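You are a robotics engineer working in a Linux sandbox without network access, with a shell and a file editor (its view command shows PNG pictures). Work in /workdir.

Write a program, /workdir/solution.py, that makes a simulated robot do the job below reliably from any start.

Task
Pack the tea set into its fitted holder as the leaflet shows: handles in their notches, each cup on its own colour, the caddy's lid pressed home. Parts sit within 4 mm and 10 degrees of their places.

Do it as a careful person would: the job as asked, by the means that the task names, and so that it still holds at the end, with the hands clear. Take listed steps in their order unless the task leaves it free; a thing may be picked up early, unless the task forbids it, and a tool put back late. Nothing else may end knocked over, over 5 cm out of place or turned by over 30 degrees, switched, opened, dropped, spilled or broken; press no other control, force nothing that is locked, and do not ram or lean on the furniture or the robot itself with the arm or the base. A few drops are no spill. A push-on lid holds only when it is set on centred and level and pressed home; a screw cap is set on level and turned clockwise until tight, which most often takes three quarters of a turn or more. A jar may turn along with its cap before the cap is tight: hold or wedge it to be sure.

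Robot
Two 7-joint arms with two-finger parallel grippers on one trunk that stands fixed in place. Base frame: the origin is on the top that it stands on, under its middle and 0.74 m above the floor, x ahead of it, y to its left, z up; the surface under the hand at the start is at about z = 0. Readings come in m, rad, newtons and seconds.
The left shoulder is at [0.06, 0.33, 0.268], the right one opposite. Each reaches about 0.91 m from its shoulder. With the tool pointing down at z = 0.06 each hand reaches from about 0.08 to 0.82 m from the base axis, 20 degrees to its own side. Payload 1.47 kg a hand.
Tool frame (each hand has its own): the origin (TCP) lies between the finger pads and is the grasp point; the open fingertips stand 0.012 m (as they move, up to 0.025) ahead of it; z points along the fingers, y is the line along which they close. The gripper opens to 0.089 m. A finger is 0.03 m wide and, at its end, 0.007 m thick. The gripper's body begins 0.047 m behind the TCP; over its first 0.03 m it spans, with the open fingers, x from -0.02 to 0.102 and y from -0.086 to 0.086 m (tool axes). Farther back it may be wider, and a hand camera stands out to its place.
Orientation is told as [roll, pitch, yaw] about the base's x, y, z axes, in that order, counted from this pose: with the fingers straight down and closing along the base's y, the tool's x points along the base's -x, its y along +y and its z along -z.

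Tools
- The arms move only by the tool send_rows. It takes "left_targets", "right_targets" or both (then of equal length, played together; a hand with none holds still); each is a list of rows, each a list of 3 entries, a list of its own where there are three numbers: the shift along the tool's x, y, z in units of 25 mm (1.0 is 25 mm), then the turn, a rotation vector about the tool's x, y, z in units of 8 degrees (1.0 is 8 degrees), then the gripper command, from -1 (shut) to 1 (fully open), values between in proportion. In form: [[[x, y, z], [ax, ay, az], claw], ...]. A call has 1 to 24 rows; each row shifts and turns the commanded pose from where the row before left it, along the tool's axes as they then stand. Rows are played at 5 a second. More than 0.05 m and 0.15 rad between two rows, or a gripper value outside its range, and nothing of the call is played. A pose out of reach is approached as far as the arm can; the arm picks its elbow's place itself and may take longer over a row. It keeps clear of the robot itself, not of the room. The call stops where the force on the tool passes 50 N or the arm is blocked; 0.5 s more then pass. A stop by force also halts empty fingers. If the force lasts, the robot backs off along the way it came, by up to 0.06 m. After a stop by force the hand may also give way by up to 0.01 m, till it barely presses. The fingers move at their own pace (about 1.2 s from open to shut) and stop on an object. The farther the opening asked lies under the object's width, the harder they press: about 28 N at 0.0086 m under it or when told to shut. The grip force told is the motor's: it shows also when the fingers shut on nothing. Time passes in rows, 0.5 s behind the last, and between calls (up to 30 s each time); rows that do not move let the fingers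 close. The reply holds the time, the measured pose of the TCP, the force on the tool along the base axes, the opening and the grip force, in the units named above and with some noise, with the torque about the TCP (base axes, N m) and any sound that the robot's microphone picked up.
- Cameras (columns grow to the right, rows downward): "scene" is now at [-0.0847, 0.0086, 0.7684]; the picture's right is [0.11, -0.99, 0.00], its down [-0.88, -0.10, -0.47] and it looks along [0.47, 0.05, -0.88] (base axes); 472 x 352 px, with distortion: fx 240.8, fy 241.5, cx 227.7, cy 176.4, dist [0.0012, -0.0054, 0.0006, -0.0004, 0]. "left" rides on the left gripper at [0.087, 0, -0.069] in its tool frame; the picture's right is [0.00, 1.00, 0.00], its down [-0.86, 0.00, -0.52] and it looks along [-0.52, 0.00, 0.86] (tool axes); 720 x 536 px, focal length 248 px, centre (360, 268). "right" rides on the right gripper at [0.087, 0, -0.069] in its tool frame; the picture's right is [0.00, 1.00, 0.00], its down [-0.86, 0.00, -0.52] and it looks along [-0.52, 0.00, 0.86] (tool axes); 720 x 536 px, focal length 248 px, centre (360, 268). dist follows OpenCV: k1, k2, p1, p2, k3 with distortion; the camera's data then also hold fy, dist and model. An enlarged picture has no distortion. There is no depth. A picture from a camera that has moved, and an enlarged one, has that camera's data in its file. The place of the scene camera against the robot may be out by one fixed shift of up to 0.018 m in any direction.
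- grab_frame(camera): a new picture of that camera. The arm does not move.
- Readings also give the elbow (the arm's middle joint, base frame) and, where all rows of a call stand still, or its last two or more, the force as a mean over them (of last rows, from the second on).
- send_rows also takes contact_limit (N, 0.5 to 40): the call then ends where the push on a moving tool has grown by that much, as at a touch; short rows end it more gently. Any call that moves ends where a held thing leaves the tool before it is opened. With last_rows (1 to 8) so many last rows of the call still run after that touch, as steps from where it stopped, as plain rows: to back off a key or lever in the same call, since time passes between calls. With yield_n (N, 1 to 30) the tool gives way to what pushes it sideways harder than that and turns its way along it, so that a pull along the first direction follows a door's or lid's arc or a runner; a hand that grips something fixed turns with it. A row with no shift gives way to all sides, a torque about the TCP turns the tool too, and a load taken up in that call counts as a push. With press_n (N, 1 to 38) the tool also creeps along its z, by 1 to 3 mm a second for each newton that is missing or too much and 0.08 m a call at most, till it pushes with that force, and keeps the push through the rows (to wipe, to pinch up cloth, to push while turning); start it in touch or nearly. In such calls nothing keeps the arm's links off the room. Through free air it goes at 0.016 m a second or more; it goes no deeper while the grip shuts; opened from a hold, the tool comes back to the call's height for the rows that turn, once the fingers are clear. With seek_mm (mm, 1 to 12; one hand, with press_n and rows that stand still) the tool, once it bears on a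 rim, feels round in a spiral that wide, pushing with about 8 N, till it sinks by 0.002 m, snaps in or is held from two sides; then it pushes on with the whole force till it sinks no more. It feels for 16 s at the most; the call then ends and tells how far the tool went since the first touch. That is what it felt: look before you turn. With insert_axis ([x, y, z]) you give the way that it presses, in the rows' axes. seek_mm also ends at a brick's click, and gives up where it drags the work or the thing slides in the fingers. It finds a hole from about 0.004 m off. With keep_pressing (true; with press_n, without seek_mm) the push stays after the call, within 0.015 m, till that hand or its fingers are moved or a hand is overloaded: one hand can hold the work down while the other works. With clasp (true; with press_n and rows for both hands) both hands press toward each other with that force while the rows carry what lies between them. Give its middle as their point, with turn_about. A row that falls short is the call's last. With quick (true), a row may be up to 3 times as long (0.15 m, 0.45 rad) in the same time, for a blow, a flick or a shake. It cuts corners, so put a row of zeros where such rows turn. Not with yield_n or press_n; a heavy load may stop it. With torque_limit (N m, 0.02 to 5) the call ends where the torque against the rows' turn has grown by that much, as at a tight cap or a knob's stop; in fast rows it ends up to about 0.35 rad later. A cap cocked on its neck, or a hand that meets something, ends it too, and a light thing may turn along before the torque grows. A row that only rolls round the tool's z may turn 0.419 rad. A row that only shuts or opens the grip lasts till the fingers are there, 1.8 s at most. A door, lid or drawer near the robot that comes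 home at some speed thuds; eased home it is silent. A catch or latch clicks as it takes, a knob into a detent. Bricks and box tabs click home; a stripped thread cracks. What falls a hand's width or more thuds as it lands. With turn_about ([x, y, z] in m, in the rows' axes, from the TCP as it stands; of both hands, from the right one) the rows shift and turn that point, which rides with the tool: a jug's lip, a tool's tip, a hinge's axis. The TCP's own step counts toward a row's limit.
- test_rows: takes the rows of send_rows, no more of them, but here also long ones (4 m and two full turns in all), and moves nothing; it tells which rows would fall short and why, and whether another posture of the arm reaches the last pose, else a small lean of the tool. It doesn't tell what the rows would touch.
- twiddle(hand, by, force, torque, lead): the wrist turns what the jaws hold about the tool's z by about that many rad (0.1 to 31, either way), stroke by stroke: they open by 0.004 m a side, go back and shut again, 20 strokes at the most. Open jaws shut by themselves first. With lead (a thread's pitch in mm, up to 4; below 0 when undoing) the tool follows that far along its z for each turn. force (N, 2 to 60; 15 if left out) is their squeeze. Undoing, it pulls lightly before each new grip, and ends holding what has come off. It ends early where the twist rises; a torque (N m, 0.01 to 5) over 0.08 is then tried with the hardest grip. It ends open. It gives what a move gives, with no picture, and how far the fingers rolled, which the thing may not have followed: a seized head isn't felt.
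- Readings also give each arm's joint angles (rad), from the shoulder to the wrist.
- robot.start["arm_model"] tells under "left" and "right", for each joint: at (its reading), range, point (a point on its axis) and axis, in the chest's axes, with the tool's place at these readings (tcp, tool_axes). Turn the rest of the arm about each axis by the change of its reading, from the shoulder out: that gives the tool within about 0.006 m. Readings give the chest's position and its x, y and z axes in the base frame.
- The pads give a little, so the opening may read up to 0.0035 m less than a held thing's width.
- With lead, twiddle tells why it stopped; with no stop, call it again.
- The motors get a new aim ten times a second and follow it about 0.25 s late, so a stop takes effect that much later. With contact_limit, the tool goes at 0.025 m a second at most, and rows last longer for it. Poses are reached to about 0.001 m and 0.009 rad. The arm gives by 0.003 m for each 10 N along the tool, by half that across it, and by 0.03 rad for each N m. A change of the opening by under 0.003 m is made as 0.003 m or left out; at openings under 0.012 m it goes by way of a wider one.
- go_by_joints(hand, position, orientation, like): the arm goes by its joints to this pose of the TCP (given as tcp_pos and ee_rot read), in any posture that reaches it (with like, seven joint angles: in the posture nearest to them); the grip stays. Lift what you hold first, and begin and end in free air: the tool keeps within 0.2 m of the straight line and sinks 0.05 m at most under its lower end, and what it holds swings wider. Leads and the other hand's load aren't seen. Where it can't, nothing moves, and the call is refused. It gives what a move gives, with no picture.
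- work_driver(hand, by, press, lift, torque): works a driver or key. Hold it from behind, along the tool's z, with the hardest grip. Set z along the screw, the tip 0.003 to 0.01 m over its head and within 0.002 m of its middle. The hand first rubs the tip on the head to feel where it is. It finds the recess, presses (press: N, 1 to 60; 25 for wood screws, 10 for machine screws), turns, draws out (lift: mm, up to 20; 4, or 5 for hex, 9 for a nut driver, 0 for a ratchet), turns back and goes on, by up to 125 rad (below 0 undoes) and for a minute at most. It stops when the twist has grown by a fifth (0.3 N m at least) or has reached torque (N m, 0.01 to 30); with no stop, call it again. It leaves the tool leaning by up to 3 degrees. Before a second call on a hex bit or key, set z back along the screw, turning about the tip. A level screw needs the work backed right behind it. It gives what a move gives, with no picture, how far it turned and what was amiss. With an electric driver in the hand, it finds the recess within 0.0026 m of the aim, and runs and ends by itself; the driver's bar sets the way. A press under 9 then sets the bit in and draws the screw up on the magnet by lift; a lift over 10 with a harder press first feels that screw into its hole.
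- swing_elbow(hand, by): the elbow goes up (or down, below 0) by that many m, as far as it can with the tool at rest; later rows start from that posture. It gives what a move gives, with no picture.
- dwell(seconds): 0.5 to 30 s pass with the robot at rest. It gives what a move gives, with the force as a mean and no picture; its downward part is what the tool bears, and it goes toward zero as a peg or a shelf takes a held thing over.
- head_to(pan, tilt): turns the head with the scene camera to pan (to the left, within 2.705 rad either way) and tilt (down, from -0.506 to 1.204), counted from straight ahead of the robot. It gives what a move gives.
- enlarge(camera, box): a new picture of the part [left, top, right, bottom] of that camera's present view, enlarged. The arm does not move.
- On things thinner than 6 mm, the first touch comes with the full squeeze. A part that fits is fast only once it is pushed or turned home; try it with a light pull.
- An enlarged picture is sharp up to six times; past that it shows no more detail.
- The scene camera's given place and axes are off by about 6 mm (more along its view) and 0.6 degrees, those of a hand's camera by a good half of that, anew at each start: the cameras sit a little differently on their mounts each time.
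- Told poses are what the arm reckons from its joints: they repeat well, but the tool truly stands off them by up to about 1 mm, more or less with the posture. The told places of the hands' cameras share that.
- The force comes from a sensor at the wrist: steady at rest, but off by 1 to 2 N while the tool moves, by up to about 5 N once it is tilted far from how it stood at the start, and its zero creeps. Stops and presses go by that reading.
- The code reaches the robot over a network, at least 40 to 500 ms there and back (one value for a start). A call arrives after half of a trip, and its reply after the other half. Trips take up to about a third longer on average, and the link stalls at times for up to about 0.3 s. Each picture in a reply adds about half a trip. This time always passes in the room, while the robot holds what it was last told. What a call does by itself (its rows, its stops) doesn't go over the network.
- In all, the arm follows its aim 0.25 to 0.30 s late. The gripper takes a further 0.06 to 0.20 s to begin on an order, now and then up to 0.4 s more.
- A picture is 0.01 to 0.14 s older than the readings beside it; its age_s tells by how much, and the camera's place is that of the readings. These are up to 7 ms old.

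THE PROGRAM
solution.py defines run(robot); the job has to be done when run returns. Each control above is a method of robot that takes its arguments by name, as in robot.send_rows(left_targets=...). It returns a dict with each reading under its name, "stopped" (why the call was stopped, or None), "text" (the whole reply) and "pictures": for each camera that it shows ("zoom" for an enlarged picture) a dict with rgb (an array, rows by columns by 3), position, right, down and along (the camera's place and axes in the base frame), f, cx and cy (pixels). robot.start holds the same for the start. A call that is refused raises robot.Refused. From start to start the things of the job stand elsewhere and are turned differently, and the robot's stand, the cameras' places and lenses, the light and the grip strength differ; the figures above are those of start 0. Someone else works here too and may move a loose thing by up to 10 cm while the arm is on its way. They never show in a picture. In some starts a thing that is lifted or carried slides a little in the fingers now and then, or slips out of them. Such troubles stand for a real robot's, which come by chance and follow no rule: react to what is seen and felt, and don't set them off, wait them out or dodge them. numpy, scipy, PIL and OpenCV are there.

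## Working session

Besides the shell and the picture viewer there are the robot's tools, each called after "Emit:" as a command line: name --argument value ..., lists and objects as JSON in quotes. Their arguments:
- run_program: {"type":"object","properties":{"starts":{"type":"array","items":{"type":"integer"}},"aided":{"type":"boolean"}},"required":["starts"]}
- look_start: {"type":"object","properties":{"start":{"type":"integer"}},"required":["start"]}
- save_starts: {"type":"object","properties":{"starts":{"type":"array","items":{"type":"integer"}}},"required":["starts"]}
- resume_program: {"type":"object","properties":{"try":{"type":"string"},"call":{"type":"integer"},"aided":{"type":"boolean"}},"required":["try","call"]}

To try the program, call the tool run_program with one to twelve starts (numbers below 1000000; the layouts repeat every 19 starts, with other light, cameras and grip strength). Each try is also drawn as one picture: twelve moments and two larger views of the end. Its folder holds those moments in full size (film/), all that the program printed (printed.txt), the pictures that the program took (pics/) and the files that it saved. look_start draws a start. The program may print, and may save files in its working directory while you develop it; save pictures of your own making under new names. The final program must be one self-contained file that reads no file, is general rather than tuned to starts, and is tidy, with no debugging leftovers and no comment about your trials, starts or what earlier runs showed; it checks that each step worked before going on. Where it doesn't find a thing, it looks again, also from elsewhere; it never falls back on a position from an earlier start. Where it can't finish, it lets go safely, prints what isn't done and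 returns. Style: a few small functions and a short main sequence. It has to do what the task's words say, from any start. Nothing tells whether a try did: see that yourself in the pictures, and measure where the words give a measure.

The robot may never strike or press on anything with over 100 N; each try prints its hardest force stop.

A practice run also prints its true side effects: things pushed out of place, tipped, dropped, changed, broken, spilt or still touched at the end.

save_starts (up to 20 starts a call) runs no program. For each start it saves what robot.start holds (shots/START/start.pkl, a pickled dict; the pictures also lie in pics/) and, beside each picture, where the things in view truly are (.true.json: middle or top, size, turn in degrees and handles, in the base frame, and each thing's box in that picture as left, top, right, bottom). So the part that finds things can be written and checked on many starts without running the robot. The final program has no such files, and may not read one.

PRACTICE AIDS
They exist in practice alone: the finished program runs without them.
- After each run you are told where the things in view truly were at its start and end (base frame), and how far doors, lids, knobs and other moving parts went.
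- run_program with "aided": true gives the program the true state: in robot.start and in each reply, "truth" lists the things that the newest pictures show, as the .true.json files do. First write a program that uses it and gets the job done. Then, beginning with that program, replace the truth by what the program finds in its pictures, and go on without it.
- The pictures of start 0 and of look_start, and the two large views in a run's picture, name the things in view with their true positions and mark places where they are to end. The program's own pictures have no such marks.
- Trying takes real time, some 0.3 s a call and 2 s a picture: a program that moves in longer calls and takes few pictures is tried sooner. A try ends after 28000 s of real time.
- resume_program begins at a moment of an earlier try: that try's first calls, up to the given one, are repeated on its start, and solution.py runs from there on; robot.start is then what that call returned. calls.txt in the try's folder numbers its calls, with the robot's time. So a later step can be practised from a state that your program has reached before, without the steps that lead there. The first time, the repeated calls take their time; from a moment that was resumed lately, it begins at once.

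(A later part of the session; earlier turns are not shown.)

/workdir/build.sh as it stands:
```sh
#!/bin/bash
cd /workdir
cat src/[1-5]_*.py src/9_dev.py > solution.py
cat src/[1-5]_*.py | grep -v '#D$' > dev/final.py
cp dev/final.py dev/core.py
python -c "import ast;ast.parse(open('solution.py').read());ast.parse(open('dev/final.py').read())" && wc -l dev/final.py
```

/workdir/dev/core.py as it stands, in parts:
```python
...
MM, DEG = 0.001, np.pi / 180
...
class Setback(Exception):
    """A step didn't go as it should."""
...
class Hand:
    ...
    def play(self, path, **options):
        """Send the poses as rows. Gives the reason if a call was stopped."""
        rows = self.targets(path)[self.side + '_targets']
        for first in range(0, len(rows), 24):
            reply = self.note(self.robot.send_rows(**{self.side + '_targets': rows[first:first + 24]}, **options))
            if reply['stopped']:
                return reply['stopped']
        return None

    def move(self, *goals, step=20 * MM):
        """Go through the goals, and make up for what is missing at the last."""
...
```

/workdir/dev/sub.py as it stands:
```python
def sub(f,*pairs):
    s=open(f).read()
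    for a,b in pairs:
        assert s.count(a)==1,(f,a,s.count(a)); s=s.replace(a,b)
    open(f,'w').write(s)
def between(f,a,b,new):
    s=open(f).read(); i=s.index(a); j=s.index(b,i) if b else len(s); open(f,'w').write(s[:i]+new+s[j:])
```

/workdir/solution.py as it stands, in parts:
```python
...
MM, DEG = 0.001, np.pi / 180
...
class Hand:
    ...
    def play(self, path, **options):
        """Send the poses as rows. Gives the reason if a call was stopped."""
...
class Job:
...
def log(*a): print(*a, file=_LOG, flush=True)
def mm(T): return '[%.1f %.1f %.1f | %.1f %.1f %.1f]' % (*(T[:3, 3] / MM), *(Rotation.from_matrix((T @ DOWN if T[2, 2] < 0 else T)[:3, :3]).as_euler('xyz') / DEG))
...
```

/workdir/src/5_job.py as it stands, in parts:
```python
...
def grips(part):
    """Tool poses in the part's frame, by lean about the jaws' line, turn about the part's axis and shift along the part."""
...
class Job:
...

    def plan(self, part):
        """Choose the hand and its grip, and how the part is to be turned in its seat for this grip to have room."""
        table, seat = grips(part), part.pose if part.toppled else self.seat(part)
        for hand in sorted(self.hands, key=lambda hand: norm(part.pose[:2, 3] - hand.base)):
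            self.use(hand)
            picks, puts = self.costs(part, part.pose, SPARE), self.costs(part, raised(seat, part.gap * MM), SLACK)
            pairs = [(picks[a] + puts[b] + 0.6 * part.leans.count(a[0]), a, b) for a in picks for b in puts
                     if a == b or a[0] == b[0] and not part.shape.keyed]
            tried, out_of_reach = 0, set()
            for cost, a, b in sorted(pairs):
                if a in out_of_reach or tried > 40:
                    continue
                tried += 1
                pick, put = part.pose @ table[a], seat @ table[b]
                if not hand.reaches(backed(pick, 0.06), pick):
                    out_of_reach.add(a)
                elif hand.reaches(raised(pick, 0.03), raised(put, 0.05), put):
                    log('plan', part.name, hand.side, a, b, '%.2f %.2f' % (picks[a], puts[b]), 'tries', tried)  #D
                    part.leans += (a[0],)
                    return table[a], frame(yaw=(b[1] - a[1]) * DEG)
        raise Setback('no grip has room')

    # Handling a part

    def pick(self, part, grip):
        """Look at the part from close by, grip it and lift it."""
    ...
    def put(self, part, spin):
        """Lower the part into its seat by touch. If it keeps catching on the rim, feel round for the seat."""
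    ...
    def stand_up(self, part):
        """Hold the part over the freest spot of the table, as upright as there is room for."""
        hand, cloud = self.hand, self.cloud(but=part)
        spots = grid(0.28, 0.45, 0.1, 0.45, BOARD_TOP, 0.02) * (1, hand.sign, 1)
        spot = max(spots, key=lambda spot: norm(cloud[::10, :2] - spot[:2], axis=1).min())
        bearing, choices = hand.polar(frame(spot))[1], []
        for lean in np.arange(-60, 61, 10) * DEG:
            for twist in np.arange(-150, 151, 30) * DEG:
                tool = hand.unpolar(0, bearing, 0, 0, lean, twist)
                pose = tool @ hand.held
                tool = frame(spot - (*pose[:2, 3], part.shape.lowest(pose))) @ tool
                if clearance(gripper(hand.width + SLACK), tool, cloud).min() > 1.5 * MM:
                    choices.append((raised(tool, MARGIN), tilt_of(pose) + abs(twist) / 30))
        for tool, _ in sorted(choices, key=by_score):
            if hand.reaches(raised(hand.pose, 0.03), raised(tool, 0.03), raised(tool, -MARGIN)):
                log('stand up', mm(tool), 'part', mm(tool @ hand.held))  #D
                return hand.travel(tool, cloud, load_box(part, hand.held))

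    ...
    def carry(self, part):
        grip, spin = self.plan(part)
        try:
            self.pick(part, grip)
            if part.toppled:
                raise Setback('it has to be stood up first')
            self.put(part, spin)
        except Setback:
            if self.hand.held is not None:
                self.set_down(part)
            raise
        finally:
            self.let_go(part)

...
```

```bash
cd /workdir; python - <<'EOF'
import sys; sys.path.insert(0,'dev')
from sub import *
f='src/5_job.py'
sub(f,('''    def plan(self, part):
        """Choose the hand and its grip, and how the part is to be turned in its seat for this grip to have room."""
        table, seat = grips(part), part.pose if part.toppled else self.seat(part)
''','''    def plan(self, part, seat):
        """Choose a hand. Gives its grip and the part's turn in the seat for which there is room, or else None."""
        table = grips(part)
'''),('''        raise Setback('no grip has room')

    # Handling''','''        return None

    # Handling'''),('''        grip, spin = self.plan(part)
        try:
            self.pick(part, grip)
            if part.toppled:
                raise Setback('it has to be stood up first')
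            self.put(part, spin)
''','''        """Take the part to its seat or, if no one grip serves at both ends, to a better place on the table."""
        direct = not part.toppled and self.plan(part, self.seat(part))
        plan = direct or self.plan(part, part.pose)
        if not plan:
            raise Setback('no grip has room')
        grip, spin = plan
        try:
            self.pick(part, grip)
            if not direct:
                raise Setback('it has to be set down and gripped anew')
            self.put(part, spin)
'''),("np.arange(-60, 61, 10) * DEG","np.arange(-60, 61, 5) * DEG"))
EOF
./build.sh
```

```text
1062 dev/final.py
```

Emit:
run_program --starts '[60,64,65,79]' --aided true

```text
start 60: the program ran to its end; ended at 857 s after 401 calls; force stops 0; side effects: none; picture: runs/023_start60/film.png
truly, at the start (base frame, m): clay teapot middle [0.425, 0.301, 0.032], turned 110.0 degrees; deep infuser middle [0.38, 0.408, 0.024], turned -170.0 degrees; clay teapot lid middle [0.361, 0.489, 0.018], turned -157.0 degrees; white pitcher middle [0.182, 0.284, 0.033], turned 130.0 degrees; shallow sieve middle [0.177, 0.39, 0.009], turned 126.0 degrees; small white cup middle [0.347, -0.248, 0.024], turned -11.0 degrees; small green cup middle [0.224, -0.101, 0.024], turned -80.0 degrees; small blue cup middle [0.077, -0.207, 0.018], turned -1.0 degrees; small yellow cup middle [0.385, -0.116, 0.024], turned -15.0 degrees; red tea caddy middle [0.466, -0.136, 0.034], turned 135.0 degrees; bamboo tongs middle [0.446, 0.144, 0.014], turned 99.0 degrees; gold caddy lid middle [0.444, -0.286, 0.014], turned -28.0 degrees; tea set leaflet middle [0.621, 0.093, 0.133], turned -89.0 degrees; fitted tea holder middle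 [0.32, 0.08, 0.02], turned -90.0 degrees; tea board middle [0.35, 0.08, 0.003], turned -90.0 degrees
truly, at the end (base frame, m): clay teapot middle [0.368, 0.161, 0.046], turned -90.0 degrees; deep infuser middle [0.367, 0.161, 0.058], turned 71.0 degrees; clay teapot lid middle [0.368, 0.161, 0.082], turned 88.0 degrees; white pitcher middle [0.368, 0.053, 0.049], turned -90.0 degrees; shallow sieve middle [0.369, 0.058, 0.073], turned 49.0 degrees; small white cup middle [0.295, 0.176, 0.038], turned 20.0 degrees; small green cup middle [0.295, 0.112, 0.038], turned -35.0 degrees; small blue cup middle [0.294, 0.049, 0.038], turned 40.0 degrees; small yellow cup middle [0.295, -0.016, 0.038], turned 75.0 degrees; red tea caddy middle [0.368, -0.023, 0.048], turned 180.0 degrees; bamboo tongs middle [0.247, 0.08, 0.036], turned -90.0 degrees; gold caddy lid middle [0.368, -0.023, 0.072], turned 17.0 degrees
pitcher: it has to be set down and gripped anew
The tea set is packed.

start 64: the program ran to its end; ended at 602 s after 306 calls; force stops 0; side effects: none; picture: runs/023_start64/film.png
truly, at the start (base frame, m): clay teapot middle [0.476, 0.299, 0.032], turned 95.0 degrees; deep infuser middle [0.358, 0.467, 0.024], turned 134.0 degrees; clay teapot lid middle [0.201, 0.27, 0.02], turned -12.0 degrees; white pitcher middle [0.463, 0.463, 0.035], turned -87.0 degrees; shallow sieve middle [0.186, 0.468, 0.013], turned -33.0 degrees; small white cup middle [0.348, -0.195, 0.024], turned 104.0 degrees; small green cup middle [0.179, -0.102, 0.021], turned 89.0 degrees; small blue cup middle [0.181, -0.207, 0.021], turned -77.0 degrees; small yellow cup middle [0.491, -0.035, 0.024], turned -73.0 degrees; red tea caddy middle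 [0.484, 0.175, 0.034], turned 98.0 degrees; bamboo tongs middle [0.315, -0.133, 0.014], turned -8.0 degrees; gold caddy lid middle [0.425, -0.256, 0.014], turned -172.0 degrees; fitted tea holder middle [0.32, 0.08, 0.02], turned -90.0 degrees; tea board middle [0.35, 0.08, 0.003], turned -90.0 degrees; tea set leaflet middle [0.625, 0.08, 0.133], turned -90.0 degrees
truly, at the end (base frame, m): clay teapot middle [0.368, 0.161, 0.046], turned -90.0 degrees; deep infuser middle [0.369, 0.162, 0.058], turned 87.0 degrees; clay teapot lid middle [0.368, 0.162, 0.082], turned 47.0 degrees; white pitcher middle [0.368, 0.053, 0.049], turned -90.0 degrees; shallow sieve middle [0.368, 0.059, 0.073], turned -123.0 degrees; small white cup middle [0.295, 0.177, 0.038], turned 104.0 degrees; small green cup middle [0.294, 0.113, 0.038], turned 179.0 degrees; small blue cup middle [0.294, 0.049, 0.038], turned -4.0 degrees; small yellow cup middle [0.295, -0.016, 0.038], turned 17.0 degrees; red tea caddy middle [0.368, -0.024, 0.048], turned 82.0 degrees; bamboo tongs middle [0.248, 0.08, 0.036], turned -91.0 degrees; gold caddy lid middle [0.368, -0.024, 0.072], turned -97.0 degrees
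truly, parts that move: television wall switch turns from -8 (shut) to 8 (open) degrees: 8 at the start, 8 to 8 on the way, 8 at the end
The tea set is packed.

start 65: the program ran to its end; ended at 582 s after 289 calls; force stops 0; side effects: none; picture: runs/023_start65/film.png
truly, at the start (base frame, m): clay teapot middle [0.396, 0.181, 0.032], turned 180.0 degrees; deep infuser middle [0.325, 0.372, 0.024], turned -166.0 degrees; clay teapot lid middle [0.487, 0.342, 0.02], turned 91.0 degrees; white pitcher middle [0.308, 0.286, 0.035], turned -107.0 degrees; shallow sieve middle [0.18, 0.298, 0.012], turned 32.0 degrees; small white cup middle [0.48, -0.404, 0.024], turned 27.0 degrees; small green cup middle [0.452, -0.279, 0.024], turned 33.0 degrees; small blue cup middle [0.243, -0.382, 0.024], turned -114.0 degrees; small yellow cup middle [0.35, -0.23, 0.024], turned -90.0 degrees; red tea caddy middle [0.475, -0.144, 0.034], turned 3.0 degrees; bamboo tongs middle [0.465, -0.02, 0.014], turned -90.0 degrees; gold caddy lid middle [0.367, -0.338, 0.014], turned 50.0 degrees; fitted tea holder middle [0.32, -0.02, 0.02], turned -90.0 degrees; tea board middle [0.35, -0.02, 0.003], turned -90.0 degrees; tea set leaflet middle [0.625, -0.02, 0.133], turned -90.0 degrees
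truly, at the end (base frame, m): clay teapot middle [0.368, 0.061, 0.046], turned -90.0 degrees; deep infuser middle [0.368, 0.061, 0.058], turned 134.0 degrees; clay teapot lid middle [0.369, 0.061, 0.082], turned 61.0 degrees; white pitcher middle [0.368, -0.047, 0.049], turned -90.0 degrees; shallow sieve middle [0.369, -0.041, 0.073], turned -13.0 degrees; small white cup middle [0.295, 0.077, 0.038], turned 13.0 degrees; small green cup middle [0.295, 0.012, 0.038], turned 92.0 degrees; small blue cup middle [0.295, -0.051, 0.038], turned -99.0 degrees; small yellow cup middle [0.295, -0.116, 0.038], turned 180.0 degrees; red tea caddy middle [0.369, -0.122, 0.048], turned 33.0 degrees; bamboo tongs middle [0.247, -0.019, 0.036], turned -90.0 degrees; gold caddy lid middle [0.369, -0.122, 0.072], turned 155.0 degrees
The tea set is packed.

start 79: the program ran to its end; ended at 832 s after 423 calls; force stops 0; side effects: none; picture: runs/023_start79/film.png
truly, at the start (base frame, m): clay teapot middle [0.425, 0.301, 0.032], turned 110.0 degrees; deep infuser middle [0.38, 0.408, 0.024], turned -170.0 degrees; clay teapot lid middle [0.361, 0.489, 0.018], turned -157.0 degrees; white pitcher middle [0.182, 0.284, 0.033], turned 130.0 degrees; shallow sieve middle [0.177, 0.39, 0.009], turned 126.0 degrees; small white cup middle [0.347, -0.248, 0.024], turned -11.0 degrees; small green cup middle [0.224, -0.101, 0.024], turned -80.0 degrees; small blue cup middle [0.077, -0.207, 0.018], turned -1.0 degrees; small yellow cup middle [0.385, -0.116, 0.024], turned -15.0 degrees; red tea caddy middle [0.466, -0.136, 0.034], turned 135.0 degrees; bamboo tongs middle [0.446, 0.144, 0.014], turned 99.0 degrees; gold caddy lid middle [0.444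, -0.286, 0.014], turned -28.0 degrees; fitted tea holder middle [0.32, 0.08, 0.02], turned -90.0 degrees; tea board middle [0.35, 0.08, 0.003], turned -90.0 degrees; tea set leaflet middle [0.621, 0.093, 0.133], turned -89.0 degrees
truly, at the end (base frame, m): clay teapot middle [0.369, 0.161, 0.046], turned -90.0 degrees; deep infuser middle [0.369, 0.162, 0.058], turned 99.0 degrees; clay teapot lid middle [0.369, 0.162, 0.082], turned 85.0 degrees; white pitcher middle [0.369, 0.054, 0.049], turned -90.0 degrees; shallow sieve middle [0.369, 0.058, 0.073], turned 36.0 degrees; small white cup middle [0.294, 0.177, 0.038], turned 19.0 degrees; small green cup middle [0.295, 0.113, 0.038], turned -80.0 degrees; small blue cup middle [0.293, 0.049, 0.038], turned 43.0 degrees; small yellow cup middle [0.294, -0.016, 0.038], turned 75.0 degrees; red tea caddy middle [0.368, -0.022, 0.048], turned -179.0 degrees; bamboo tongs middle [0.247, 0.081, 0.036], turned -90.0 degrees; gold caddy lid middle [0.368, -0.022, 0.072], turned 17.0 degrees
teapot: stopped in row 13 (left hand): the held thing left the tool; the commanded pose is now the measured one
pitcher: it has to be set down and gripped anew
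The tea set is packed.
```

```bash
cd /workdir; ./L 023_start79 'plan teapot' 100 200 | grep -v "seen \[" | head -120
```

```text
69:plan teapot left (0, 165, 0) (0, 165, 0) 0.21 0.83 tries 1
70-   rows left 15 [423.7 300.0 108.2 | 0.3 -0.4 -85.0] off [-0.8 -0.9 -0.5 | 0.0 -0.1 0.0] w 69.9 [0.  0.3 0.2] 193.8 
71-   pic 57 left
72-close teapot [425.3 299.8 6.1 | -0.2 0.1 110.2] moved [-0.9 0.1 -0.2 | -0.0 -0.3 0.1] 0.44
73-   rows left 2 [424.9 300.0 92.6 | 0.0 -0.4 -84.6] off [0.2 0.1 -0.1 | 0.3 -0.4 -0.3] w 69.9 [-0.1  0.4  0.3] 195.6 
74-   rows left 12 c5 [424.7 299.5 46.9 | 0.0 0.1 -85.1] off [-0.3 -0.4 0.6 | 0.3 0.1 0.3] w 69.9 [0.1 0.  0.2] 198.9 
75-   rows left 2 [424.8 300.4 46.8 | 0.3 0.1 -85.1] off [0.9 0.2 0.1 | -0.3 -0.1 0.0] w 55.2 [0.1 0.  0.4] 200.7 
76-   rows left 3 [424.6 300.4 62.1 | 0.2 0.1 -85.1] off [0.0 -0.2 -0.3 | 0.1 0.0 -0.0] w 55.2 [ 0.1  0.3 -1. ] 202.1 
77-   pic 62 left
78-held teapot [-0.5 0.1 40.5 | -0.5 -0.1 164.8] slid [0.2 0.1 0.2 | 0.4 -0.1 -0.0] 0.42
79-   rows left 28 [406.0 232.2 100.1 | 0.1 0.1 -177.0] off [-60.4 -32.7 -1.7 | -0.1 0.6 -92.0] w 22.8 [ 0.2  0.2 -0.1] stopped in row 13 (left hand): the held thing left the tool; the commanded pose 
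80-   rows left 2 [406.0 232.6 100.6 | 0.1 0.2 -176.8] off [0.0 -0.4 -0.5 | 0.0 0.1 -0.2] w 0.0 [0.3 0.2 0.3] 208.0 
81-   rows left 6 [405.6 232.1 150.3 | 0.2 0.2 -176.8] off [-0.4 0.5 0.3 | -0.1 0.0 0.0] w 0.0 [0.2 0.3 0.4] 210.0 
82-SETBACK teapot stopped in row 13 (left hand): the held thing left the tool; the commanded pose is now the measured one
83-   rows left 2 [406.2 231.8 199.8 | 0.1 0.2 -176.8] off [0.6 0.3 0.2 | -0.1 0.2 0.0] w 0.0 [0.1 0.3 0.2] 211.4 
84-   rows left 14 [320.8 480.5 331.6 | -0.1 -0.3 179.7] off [0.8 -0.5 -1.6 | 0.1 -0.3 0.3] w 88.8 [0.1 0.2 0.4] 216.3 
85-   rows left 1 [320.8 480.4 331.5 | -0.1 0.2 179.7] off [0.0 0.1 0.1 | 0.1 0.2 -0.1] w 88.8 [ 0.  -0.1  0.3] 217.3 
86-   unwound left [319.8 480.4 330.2 | -0.1 0.1 179.7] False
87-   rows left 15 [406.7 232.4 219.6 | 0.3 0.0 84.7] off [-0.1 -1.0 0.4 | -0.3 0.0 -0.4] w 88.8 [-0.1  0.3  0.3] 222.3 
88-   pic 71 left
89-   rows left 13 [405.6 231.9 219.8 | 0.0 0.1 164.1] off [0.1 0.5 0.2 | 0.0 0.1 0.1] w 88.8 [0.1 0.1 0.2] 226.2 
90-   pic 73 left
91-   rows left 14 [405.1 232.3 219.9 | 0.0 0.0 -115.7] off [-0.4 -0.5 0.1 | 0.0 0.0 -0.1] w 88.8 [-0.1  0.2  0.6] 230.2 
92-   pic 75 left
103-found teapot [413.6 257.9 6.2 | 0.1 0.6 31.9] 0.51
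104-   rows left 1 [405.1 232.3 219.8 | 0.0 0.0 -115.7] off [-0.0 -0.1 -0.0 | 0.0 0.0 -0.0] w 88.8 [0.  0.2 0.5] 241.2 
105-   rows left 14 [320.6 480.2 329.6 | 0.3 0.0 179.8] off [0.6 -0.2 0.4 | -0.3 0.0 0.2] w 88.8 [0.1 0.2 0.1] 244.9 
106-   rows left 1 [320.7 480.1 329.5 | -0.2 0.0 179.9] off [0.1 0.1 0.5 | 0.2 0.0 -0.1] w 88.8 [0.  0.2 0.4] 245.9 
107-   unwound left [320.3 480.0 330.0 | -0.2 0.0 179.9] False
108-plan teapot left (0, 195, 0) (0, 195, 0) 0.08 0.77 tries 1
109-   rows left 15 [413.8 257.1 108.0 | 0.0 -0.7 -133.2] off [-0.9 0.3 -0.4 | -0.2 -0.2 0.1] w 69.6 [0.1 0.2 0.2] 252.3 
110-   pic 83 left
111-close teapot [413.9 257.8 6.1 | 0.2 0.2 31.9] moved [0.1 -0.3 -0.1 | 0.1 -0.3 -0.0] 0.40
112-   rows left 2 [414.3 257.9 92.8 | -0.4 -0.4 -133.2] off [0.2 -0.1 -0.3 | 0.2 -0.2 0.1] w 69.6 [0.2 0.1 0.5] 254.1 
113-   rows left 12 c5 [414.0 257.9 46.6 | -0.5 0.1 -133.2] off [0.0 -0.2 0.9 | 0.3 0.3 0.1] w 69.6 [0.1 0.2 0.3] 257.3 
114-   rows left 2 [414.3 257.7 46.9 | -0.4 0.2 -133.2] off [0.1 0.4 -0.3 | -0.1 0.1 -0.0] w 55.2 [-0.1  0.4  0.4] 259.1 
115-   rows left 3 [413.8 257.7 61.7 | -0.5 0.2 -133.2] off [-0.3 -0.4 0.2 | 0.1 -0.0 -0.0] w 55.2 [-0.1  0.1 -0.7] 260.6 
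116-   pic 88 left
117-held teapot [-0.2 0.3 40.6 | 0.2 0.2 -165.1] slid [0.2 -0.3 0.2 | 0.1 -0.1 -0.0] 0.38
118-   rows left 20 [368.9 162.2 97.0 | -0.2 0.3 105.7] off [-0.1 -1.2 -0.4 | 0.1 0.0 -0.5] w 55.2 [ 0.   0.2 -0.8] 266.9 
119-   pic 90 left
120-held teapot [0.1 0.4 40.4 | 0.2 0.1 -165.0] slid [0.4 0.0 0.2 | -0.0 -0.1 -0.0] 0.56
121-refit [320.1 79.6 34.0 | 0.0 -0.0 0.3] 0.59
122-hover [320.1 79.6 34.0 | 0.0 -0.0 0.3] off [-0.5 1.0 0.6 | 0.1 -0.2 0.5]
123-   rows left 2 [366.6 161.4 79.3 | -0.1 0.3 104.7] off [-0.2 1.2 0.1 | -0.1 0.1 0.5] w 55.2 [ 0.1  0.3 -0.7] 269.3 
124-   rows left 6 c5 [368.6 161.4 60.8 | -0.1 0.3 105.3] off [0.3 -0.7 -4.4 | -0.1 0.1 -0.1] w 55.2 [-0.3  0.2  0.9] stopped in row 6 (left hand): the force on the tool changed by as much as was aske
125-lowered teapot [0.2 0.7 0.4 | -0.0 -0.2 0.1]
126-   rows left 2 [368.6 161.4 60.8 | -0.1 0.3 105.3] off [-0.0 0.0 0.0 | 0.0 0.0 0.0] w 64.8 [0.2 0.  0.4] 273.1 
127-   rows left 6 [368.0 161.3 111.1 | -0.1 0.3 105.3] off [-0.1 0.6 -0.3 | -0.0 0.0 0.0] w 64.8 [0.2 0.2 0.3] 275.1 
128-   pic 95 left
129-check teapot [-0.0 0.8 0.0 | -0.0 0.0 0.1] 0.63
130-   rows left 3 [368.3 160.9 200.3 | -0.1 -0.1 105.2] off [0.7 -0.1 -0.3 | 0.1 -0.1 0.1] w 64.8 [0.2 0.  0.2] 277.0 
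131-   rows left 16 [319.9 480.4 329.7 | -0.1 -0.2 -179.8] off [-0.1 -0.4 0.3 | 0.1 -0.2 -0.2] w 88.5 [ 0.3 -0.1  0.1] 281.6 
132-   rows left 1 [320.1 480.3 329.6 | -0.1 -0.2 -179.9] off [0.2 0.1 0.4 | 0.1 -0.2 0.1] w 88.5 [0.1 0.  0.1] 282.6 
133-   unwound left [320.1 480.3 329.6 | -0.1 -0.1 -179.9] False
134-   rows left 1 [320.1 480.2 329.6 | -0.1 -0.1 -179.9] off [-0.0 0.1 0.0 | 0.1 -0.1 0.0] w 88.8 [0.3 0.1 0. ] 288.1 
135-   rows left 4 [320.0 480.3 330.8 | 0.3 0.4 -179.9] off [0.0 -0.3 -0.8 | -0.3 0.4 -0.1] w 88.8 [0.1 0.3 0. ] 289.7 
136-   rows left 1 [320.1 480.2 330.7 | -0.1 -0.2 -179.9] off [0.1 0.1 0.1 | 0.1 -0.2 0.0] w 88.5 [0.3 0.  0. ] 290.8 
137-   unwound left [320.1 480.0 330.6 | -0.1 -0.2 -179.9] False
138-   rows right 1 [319.6 -480.1 329.9 | 0.1 -0.1 -179.8] off [-0.1 -0.0 0.3 | -0.1 -0.1 -0.0] w 88.8 [0.2 0.1 0.5] 304.8 
139-   rows right 4 [319.6 -480.1 329.9 | 0.1 -0.1 -179.8] off [-0.4 0.1 0.1 | -0.1 -0.1 -0.2] w 88.8 [0.1 0.1 0.6] 306.4 
140-   rows right 1 [319.7 -480.1 329.9 | -0.4 0.4 -179.8] off [0.1 0.0 0.1 | 0.4 0.4 -0.0] w 88.8 [0.2 0.3 0.6] 307.4 
141-   unwound right [319.8 -480.0 329.9 | 0.2 -0.1 -179.8] False
142-plan pitcher left (-45, 15, 0) (-45, 15, 0) 2.42 2.42 tries 1
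143-   rows left 17 [179.5 269.8 111.4 | -10.0 -31.6 152.0] off [0.1 0.3 1.0 | 0.1 0.2 -0.1] w 64.5 [ 0.4  0.  -0.1] 314.0 
144-   pic 163 left
145-close pitcher [192.8 280.8 5.6 | -12.0 9.5 128.1] moved [0.5 -0.5 -0.1 | -0.2 -0.2 -1.7] 0.57
146-   rows left 2 [181.2 270.9 97.5 | -10.2 -32.3 150.5] off [0.5 0.3 -0.6 | -0.2 -0.1 0.2] w 64.5 [0.3 0.  0. ] 315.8 
147-   rows left 12 c5 [185.0 277.2 53.0 | -10.4 -32.0 150.8] off [0.2 -0.1 -0.2 | -0.2 0.1 -0.0] w 64.5 [ 0.  -0.1  0.1] 319.0 
148-   rows left 2 [185.1 277.2 53.2 | -10.4 -31.9 150.7] off [-0.0 -0.1 -0.2 | 0.1 0.1 0.1] w 50.4 [ 0.1 -0.2  0.2] 321.2 
149-   rows left 3 [184.6 276.2 67.9 | -10.4 -31.9 150.8] off [0.2 1.1 0.0 | -0.0 -0.0 -0.1] w 50.4 [ 0.   0.  -1.1] 322.6 
150-   pic 168 left
151-held pitcher [29.2 0.3 38.3 | 13.2 43.2 19.4] slid [-0.0 0.2 0.3 | 0.4 0.1 1.1] 0.52
152-   rows left 2 [184.6 276.2 67.8 | -10.4 -31.9 150.7] off [-0.2 0.2 -0.2 | -0.0 -0.0 0.1] w 50.4 [ 0.1  0.1 -1. ] 324.6 
153-stand up [286.4 320.0 75.8 | 0.0 -45.0 177.4] part [280.0 320.0 28.1 | 0.3 -0.2 163.4]
154-   rows left 12 [286.8 320.5 76.0 | -0.6 -45.1 177.7] off [0.1 -0.5 -0.4 | 0.4 -0.1 -0.2] w 50.4 [-0.1 -0.7 -0.6] 329.0 
155-   rows left 9 c5 [286.8 320.6 53.8 | -0.6 -45.0 177.7] off [-7.1 -0.2 -7.0 | -0.0 0.1 -0.0] w 50.4 [-0.1 -0.7  0.4] stopped in row 8 (left hand): the force on the tool changed by as much as was a
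156-   rows left 2 [286.7 320.6 53.8 | -0.5 -45.0 177.7] off [-0.1 0.0 0.1 | -0.1 0.0 -0.0] w 59.7 [-0.1 -0.7  0.1] 333.1 
157-   rows left 6 [287.1 320.9 104.4 | -0.6 -44.9 177.7] off [-0.1 -0.3 -0.7 | 0.1 0.1 -0.0] w 59.7 [-0.2 -0.6 -0.1] 335.1 
158-SETBACK pitcher it has to be set down and gripped anew
159-   rows left 6 [287.0 321.3 199.6 | 0.2 0.1 177.7] off [-0.1 -0.4 0.4 | -0.2 0.1 -0.0] w 59.7 [ 0.1 -0.1  0. ] 337.2 
160-   rows left 11 [319.0 480.4 329.6 | 0.0 -0.3 -179.7] off [-1.0 -0.4 0.4 | 0.0 -0.3 -0.3] w 88.8 [ 0.1 -0.2  0. ] 340.9 
161-   rows left 1 [319.7 480.1 329.9 | -0.1 0.2 -179.7] off [0.7 0.3 0.1 | 0.1 0.2 -0.0] w 88.8 [ 0.   0.  -0.2] 341.9 
162-   unwound left [319.5 480.5 329.8 | -0.1 0.1 179.9] False
163-   rows left 14 [299.9 319.4 219.9 | 0.2 -0.2 97.8] off [0.8 0.0 0.1 | -0.2 -0.2 -0.2] w 88.8 [ 0.2  0.1 -0.1] 346.6 
164-   pic 180 left
165-   rows left 13 [300.2 320.0 220.0 | 0.1 0.1 177.7] off [0.4 0.1 0.0 | -0.1 0.1 -0.0] w 88.8 [ 0.  -0.3  0. ] 350.5 
166-   pic 182 left
167-   rows left 13 [299.8 320.2 219.9 | 0.2 -0.3 -102.8] off [0.0 -0.0 0.1 | -0.2 -0.3 0.4] w 88.8 [ 0.   0.  -0.1] 354.3 
168-   pic 184 left
```

```bash
cd /workdir; cat > dev/hook_drop.py <<'EOF'

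_line_up = Job.line_up; _done = set(); _rng = np.random.default_rng(int(time.time()) % 100000 + __import__('os').getpid())
def line_up(self, part, spin):
    if part.name in _done or _rng.random() > 0.6:
        _done.add(part.name)
        return _line_up(self, part, spin)
    _done.add(part.name); hand = self.hand; play = hand.play
    def cut(path, **o):
        del hand.play
        k = max(2, int(len(path) * _rng.uniform(0.15, 0.8)))
        play(path[:k]); hand.opening = hand.width + 6 * MM; play([hand.pose]); hand.opening = 0
        log('DROP', part.name, mm(hand.pose @ hand.held))
        return 'let go on purpose'
    hand.play = cut
    return _line_up(self, part, spin)
Job.line_up = line_up
EOF
./build.sh; cat dev/hook_drop.py >> solution.py
```

```text
1062 dev/final.py
```

Emit:
run_program --starts '[66,67,68,69]' --aided true

```text
start 66: the program ran to its end; ended at 1414 s after 600 calls; force stops 0; side effects: none; picture: runs/024_start66/film.png
truly, at the start (base frame, m): clay teapot middle [0.425, 0.301, 0.032], turned 110.0 degrees; deep infuser middle [0.335, 0.349, 0.024], turned -66.0 degrees; clay teapot lid middle [0.487, 0.475, 0.02], turned -56.0 degrees; white pitcher middle [0.25, 0.282, 0.035], turned -102.0 degrees; shallow sieve middle [0.185, 0.401, 0.012], turned 63.0 degrees; small white cup middle [0.185, -0.143, 0.022], turned -58.0 degrees; small green cup middle [0.513, -0.264, 0.022], turned -29.0 degrees; small blue cup middle [0.213, -0.222, 0.024], turned -65.0 degrees; small yellow cup middle [0.35, -0.13, 0.024], turned -90.0 degrees; red tea caddy middle [0.446, -0.108, 0.034], turned 23.0 degrees; bamboo tongs middle [0.467, -0.006, 0.014], turned 64.0 degrees; gold caddy lid middle [0.339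, -0.249, 0.014], turned -179.0 degrees; fitted tea holder middle [0.32, 0.08, 0.02], turned -90.0 degrees; tea board middle [0.35, 0.08, 0.003], turned -90.0 degrees; tea set leaflet middle [0.627, 0.077, 0.133], turned -91.0 degrees
truly, at the end (base frame, m): clay teapot middle [0.366, 0.271, 0.035], turned 16.0 degrees; deep infuser middle [0.335, 0.351, 0.024], turned -65.0 degrees; clay teapot lid middle [0.487, 0.475, 0.02], turned -56.0 degrees; white pitcher middle [0.369, 0.053, 0.049], turned -90.0 degrees; shallow sieve middle [0.368, 0.059, 0.073], turned -151.0 degrees; small white cup middle [0.294, 0.176, 0.038], turned 10.0 degrees; small green cup middle [0.295, 0.112, 0.038], turned -123.0 degrees; small blue cup middle [0.294, 0.049, 0.038], turned -51.0 degrees; small yellow cup middle [0.295, -0.015, 0.038], turned 15.0 degrees; red tea caddy middle [0.368, -0.022, 0.048], turned 79.0 degrees; bamboo tongs middle [0.247, 0.08, 0.036], turned -90.0 degrees; gold caddy lid middle [0.368, -0.022, 0.072], turned -104.0 degrees
teapot: it is not where it was
teapot: let go on purpose
teapot: the fingers met something
teapot: no grip has room
teapot: no grip has room
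teapot: no grip has room
teapot: no grip has room
teapot: no grip has room
sieve: let go on purpose
caddy: let go on purpose
white cup: let go on purpose
green cup: let go on purpose
Not packed: teapot, infuser, teapot lid

start 67: the program ran to its end; ended at 3398 s after 1354 calls; force stops 0; side effects: none; picture: runs/024_start67/film.png
truly, at the start (base frame, m): clay teapot middle [0.425, 0.151, 0.032], turned 110.0 degrees; deep infuser middle [0.261, 0.339, 0.022], turned 51.0 degrees; clay teapot lid middle [0.239, 0.171, 0.02], turned 24.0 degrees; white pitcher middle [0.438, 0.277, 0.035], turned -32.0 degrees; shallow sieve middle [0.174, 0.297, 0.009], turned 129.0 degrees; small white cup middle [0.354, -0.345, 0.024], turned -177.0 degrees; small green cup middle [0.402, -0.445, 0.024], turned 171.0 degrees; small blue cup middle [0.301, -0.427, 0.024], turned 126.0 degrees; small yellow cup middle [0.461, -0.211, 0.024], turned -141.0 degrees; red tea caddy middle [0.445, -0.28, 0.034], turned -90.0 degrees; bamboo tongs middle [0.495, 0.014, 0.014], turned 83.0 degrees; gold caddy lid middle [0.292, -0.274, 0.014], turned -53.0 degrees; fitted tea holder middle [0.32, -0.07, 0.02], turned -90.0 degrees; tea board middle [0.35, -0.07, 0.003], turned -90.0 degrees; tea set leaflet middle [0.624, -0.015, 0.133], turned -90.0 degrees
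truly, at the end (base frame, m): clay teapot middle [0.368, 0.01, 0.046], turned -90.0 degrees; deep infuser middle [0.368, 0.012, 0.058], turned -96.0 degrees; clay teapot lid middle [0.327, 0.127, 0.019], turned -101.0 degrees; white pitcher middle [0.501, -0.03, 0.03], turned -68.0 degrees; shallow sieve middle [0.174, 0.297, 0.009], turned 129.0 degrees; small white cup middle [0.37, -0.089, 0.039], turned -166.0 degrees; small green cup middle [0.295, -0.038, 0.038], turned -99.0 degrees; small blue cup middle [0.295, -0.102, 0.038], turned -147.0 degrees; small yellow cup middle [0.358, -0.178, 0.097], turned -167.0 degrees; red tea caddy middle [0.368, -0.173, 0.048], turned -77.0 degrees; bamboo tongs middle [0.445, -0.008, 0.031], turned 49.0 degrees; gold caddy lid middle [0.368, -0.173, 0.072], turned -38.0 degrees
truly, parts that move: television wall switch turns from -8 (shut) to 8 (open) degrees: 8 at the start, 8 to 8 on the way, 8 at the end
teapot: let go on purpose
pitcher: let go on purpose
pitcher: the fingers met something
pitcher: it was not found
pitcher: it was not found
pitcher: it was not found
pitcher: it was not found
pitcher: it was not found
pitcher: it was not found
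teapot lid: let go on purpose
teapot lid: no grip has room
teapot lid: no grip has room
teapot lid: no grip has room
teapot lid: no grip has room
teapot lid: no grip has room
teapot lid: no grip has room
teapot lid: no grip has room
caddy: it is not where it was
caddy: let go on purpose
white cup: let go on purpose
white cup: no grip has room
white cup: no grip has room
white cup: no grip has room
white cup: no grip has room
white cup: it was not found
white cup: it was not found
white cup: it was not found
blue cup: let go on purpose
yellow cup: let go on purpose
yellow cup: it was not found
yellow cup: it was not found
yellow cup: it was not found
yellow cup: it was not found
yellow cup: it was not found
yellow cup: it was not found
yellow cup: it was not found
tongs: let go on purpose
tongs: the fingers met something
tongs: the fingers met something
tongs: it is not where it was
tongs: the fingers met something
tongs: the fingers met something
tongs: the fingers met something
tongs: it is not where it was
Not packed: pitcher, sieve, teapot lid, white cup, yellow cup, tongs

start 68: the program ran to its end; ended at 1759 s after 721 calls; force stops 0; side effects: none; picture: runs/024_start68/film.png
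truly, at the start (base frame, m): clay teapot middle [0.425, 0.301, 0.032], turned 110.0 degrees; deep infuser middle [0.486, 0.462, 0.024], turned 139.0 degrees; clay teapot lid middle [0.372, 0.471, 0.02], turned -48.0 degrees; white pitcher middle [0.287, 0.305, 0.035], turned -144.0 degrees; shallow sieve middle [0.188, 0.355, 0.013], turned -178.0 degrees; small white cup middle [0.187, -0.116, 0.022], turned -52.0 degrees; small green cup middle [0.377, -0.23, 0.024], turned -98.0 degrees; small blue cup middle [0.249, -0.268, 0.024], turned 37.0 degrees; small yellow cup middle [0.35, -0.13, 0.024], turned -90.0 degrees; red tea caddy middle [0.466, -0.108, 0.034], turned -172.0 degrees; bamboo tongs middle [0.446, 0.131, 0.014], turned -82.0 degrees; gold caddy lid middle [0.454, -0.277, 0.014], turned 3.0 degrees; tea set leaflet middle [0.626, 0.066, 0.133], turned -90.0 degrees; fitted tea holder middle [0.32, 0.08, 0.02], turned -90.0 degrees; tea board middle [0.35, 0.08, 0.003], turned -90.0 degrees
truly, at the end (base frame, m): clay teapot middle [0.37, 0.161, 0.046], turned -90.0 degrees; deep infuser middle [0.489, 0.427, 0.025], turned 166.0 degrees; clay teapot lid middle [0.372, 0.471, 0.02], turned -48.0 degrees; white pitcher middle [0.369, 0.053, 0.049], turned -90.0 degrees; shallow sieve middle [0.369, 0.059, 0.073], turned 121.0 degrees; small white cup middle [0.295, 0.177, 0.038], turned -133.0 degrees; small green cup middle [0.295, 0.113, 0.038], turned -38.0 degrees; small blue cup middle [0.295, 0.049, 0.038], turned 81.0 degrees; small yellow cup middle [0.295, -0.015, 0.038], turned 57.0 degrees; red tea caddy middle [0.368, -0.022, 0.048], turned -154.0 degrees; bamboo tongs middle [0.248, 0.08, 0.036], turned -90.0 degrees; gold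 caddy lid middle [0.368, -0.022, 0.072], turned 38.0 degrees
truly, parts that move: television wall switch turns from -8 (shut) to 8 (open) degrees: 8 at the start, 8 to 8 on the way, 8 at the end
teapot: let go on purpose
infuser: let go on purpose
infuser: no grip has room
infuser: it is not where it was
infuser: it is not where it was
infuser: the grip missed it
infuser: the grip missed it
infuser: the grip missed it
infuser: it is not where it was
sieve: let go on purpose
caddy: let go on purpose
caddy lid: let go on purpose
white cup: let go on purpose
white cup: it is not where it was
white cup: it has to be set down and gripped anew
yellow cup: let go on purpose
Not packed: infuser, teapot lid

start 69: the program ran to its end; ended at 1310 s after 611 calls; force stops 0; side effects: none; picture: runs/024_start69/film.png
truly, at the start (base frame, m): clay teapot middle [0.425, 0.301, 0.032], turned 110.0 degrees; deep infuser middle [0.39, 0.439, 0.024], turned -68.0 degrees; clay teapot lid middle [0.309, 0.487, 0.018], turned -146.0 degrees; white pitcher middle [0.26, 0.315, 0.035], turned -101.0 degrees; shallow sieve middle [0.166, 0.451, 0.009], turned -158.0 degrees; small white cup middle [0.333, -0.319, 0.024], turned -146.0 degrees; small green cup middle [0.206, -0.107, 0.024], turned -76.0 degrees; small blue cup middle [0.257, -0.196, 0.024], turned 93.0 degrees; small yellow cup middle [0.362, -0.1, 0.024], turned -75.0 degrees; red tea caddy middle [0.479, -0.119, 0.034], turned -54.0 degrees; bamboo tongs middle [0.452, -0.001, 0.014], turned 106.0 degrees; gold caddy lid middle [0.493, -0.205, 0.014], turned 83.0 degrees; tea set leaflet middle [0.628, 0.075, 0.133], turned -91.0 degrees; fitted tea holder middle [0.32, 0.08,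 0.02], turned -90.0 degrees; tea board middle [0.35, 0.08, 0.003], turned -90.0 degrees
truly, at the end (base frame, m): clay teapot middle [0.369, 0.16, 0.046], turned -90.0 degrees; deep infuser middle [0.369, 0.161, 0.058], turned -163.0 degrees; clay teapot lid middle [0.369, 0.162, 0.082], turned 97.0 degrees; white pitcher middle [0.369, 0.053, 0.049], turned -90.0 degrees; shallow sieve middle [0.368, 0.058, 0.073], turned 62.0 degrees; small white cup middle [0.295, 0.177, 0.038], turned -149.0 degrees; small green cup middle [0.294, 0.113, 0.038], turned -76.0 degrees; small blue cup middle [0.294, 0.049, 0.038], turned 122.0 degrees; small yellow cup middle [0.295, -0.015, 0.038], turned -14.0 degrees; red tea caddy middle [0.369, -0.022, 0.048], turned 39.0 degrees; bamboo tongs middle [0.246, 0.081, 0.036], turned -90.0 degrees; gold caddy lid middle [0.369, -0.022, 0.072], turned 127.0 degrees
teapot: let go on purpose
pitcher: let go on purpose
pitcher: it has to be set down and gripped anew
infuser: let go on purpose
sieve: let go on purpose
caddy: let go on purpose
caddy: it has to be set down and gripped anew
caddy: it is not where it was
white cup: let go on purpose
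The tea set is packed.
```

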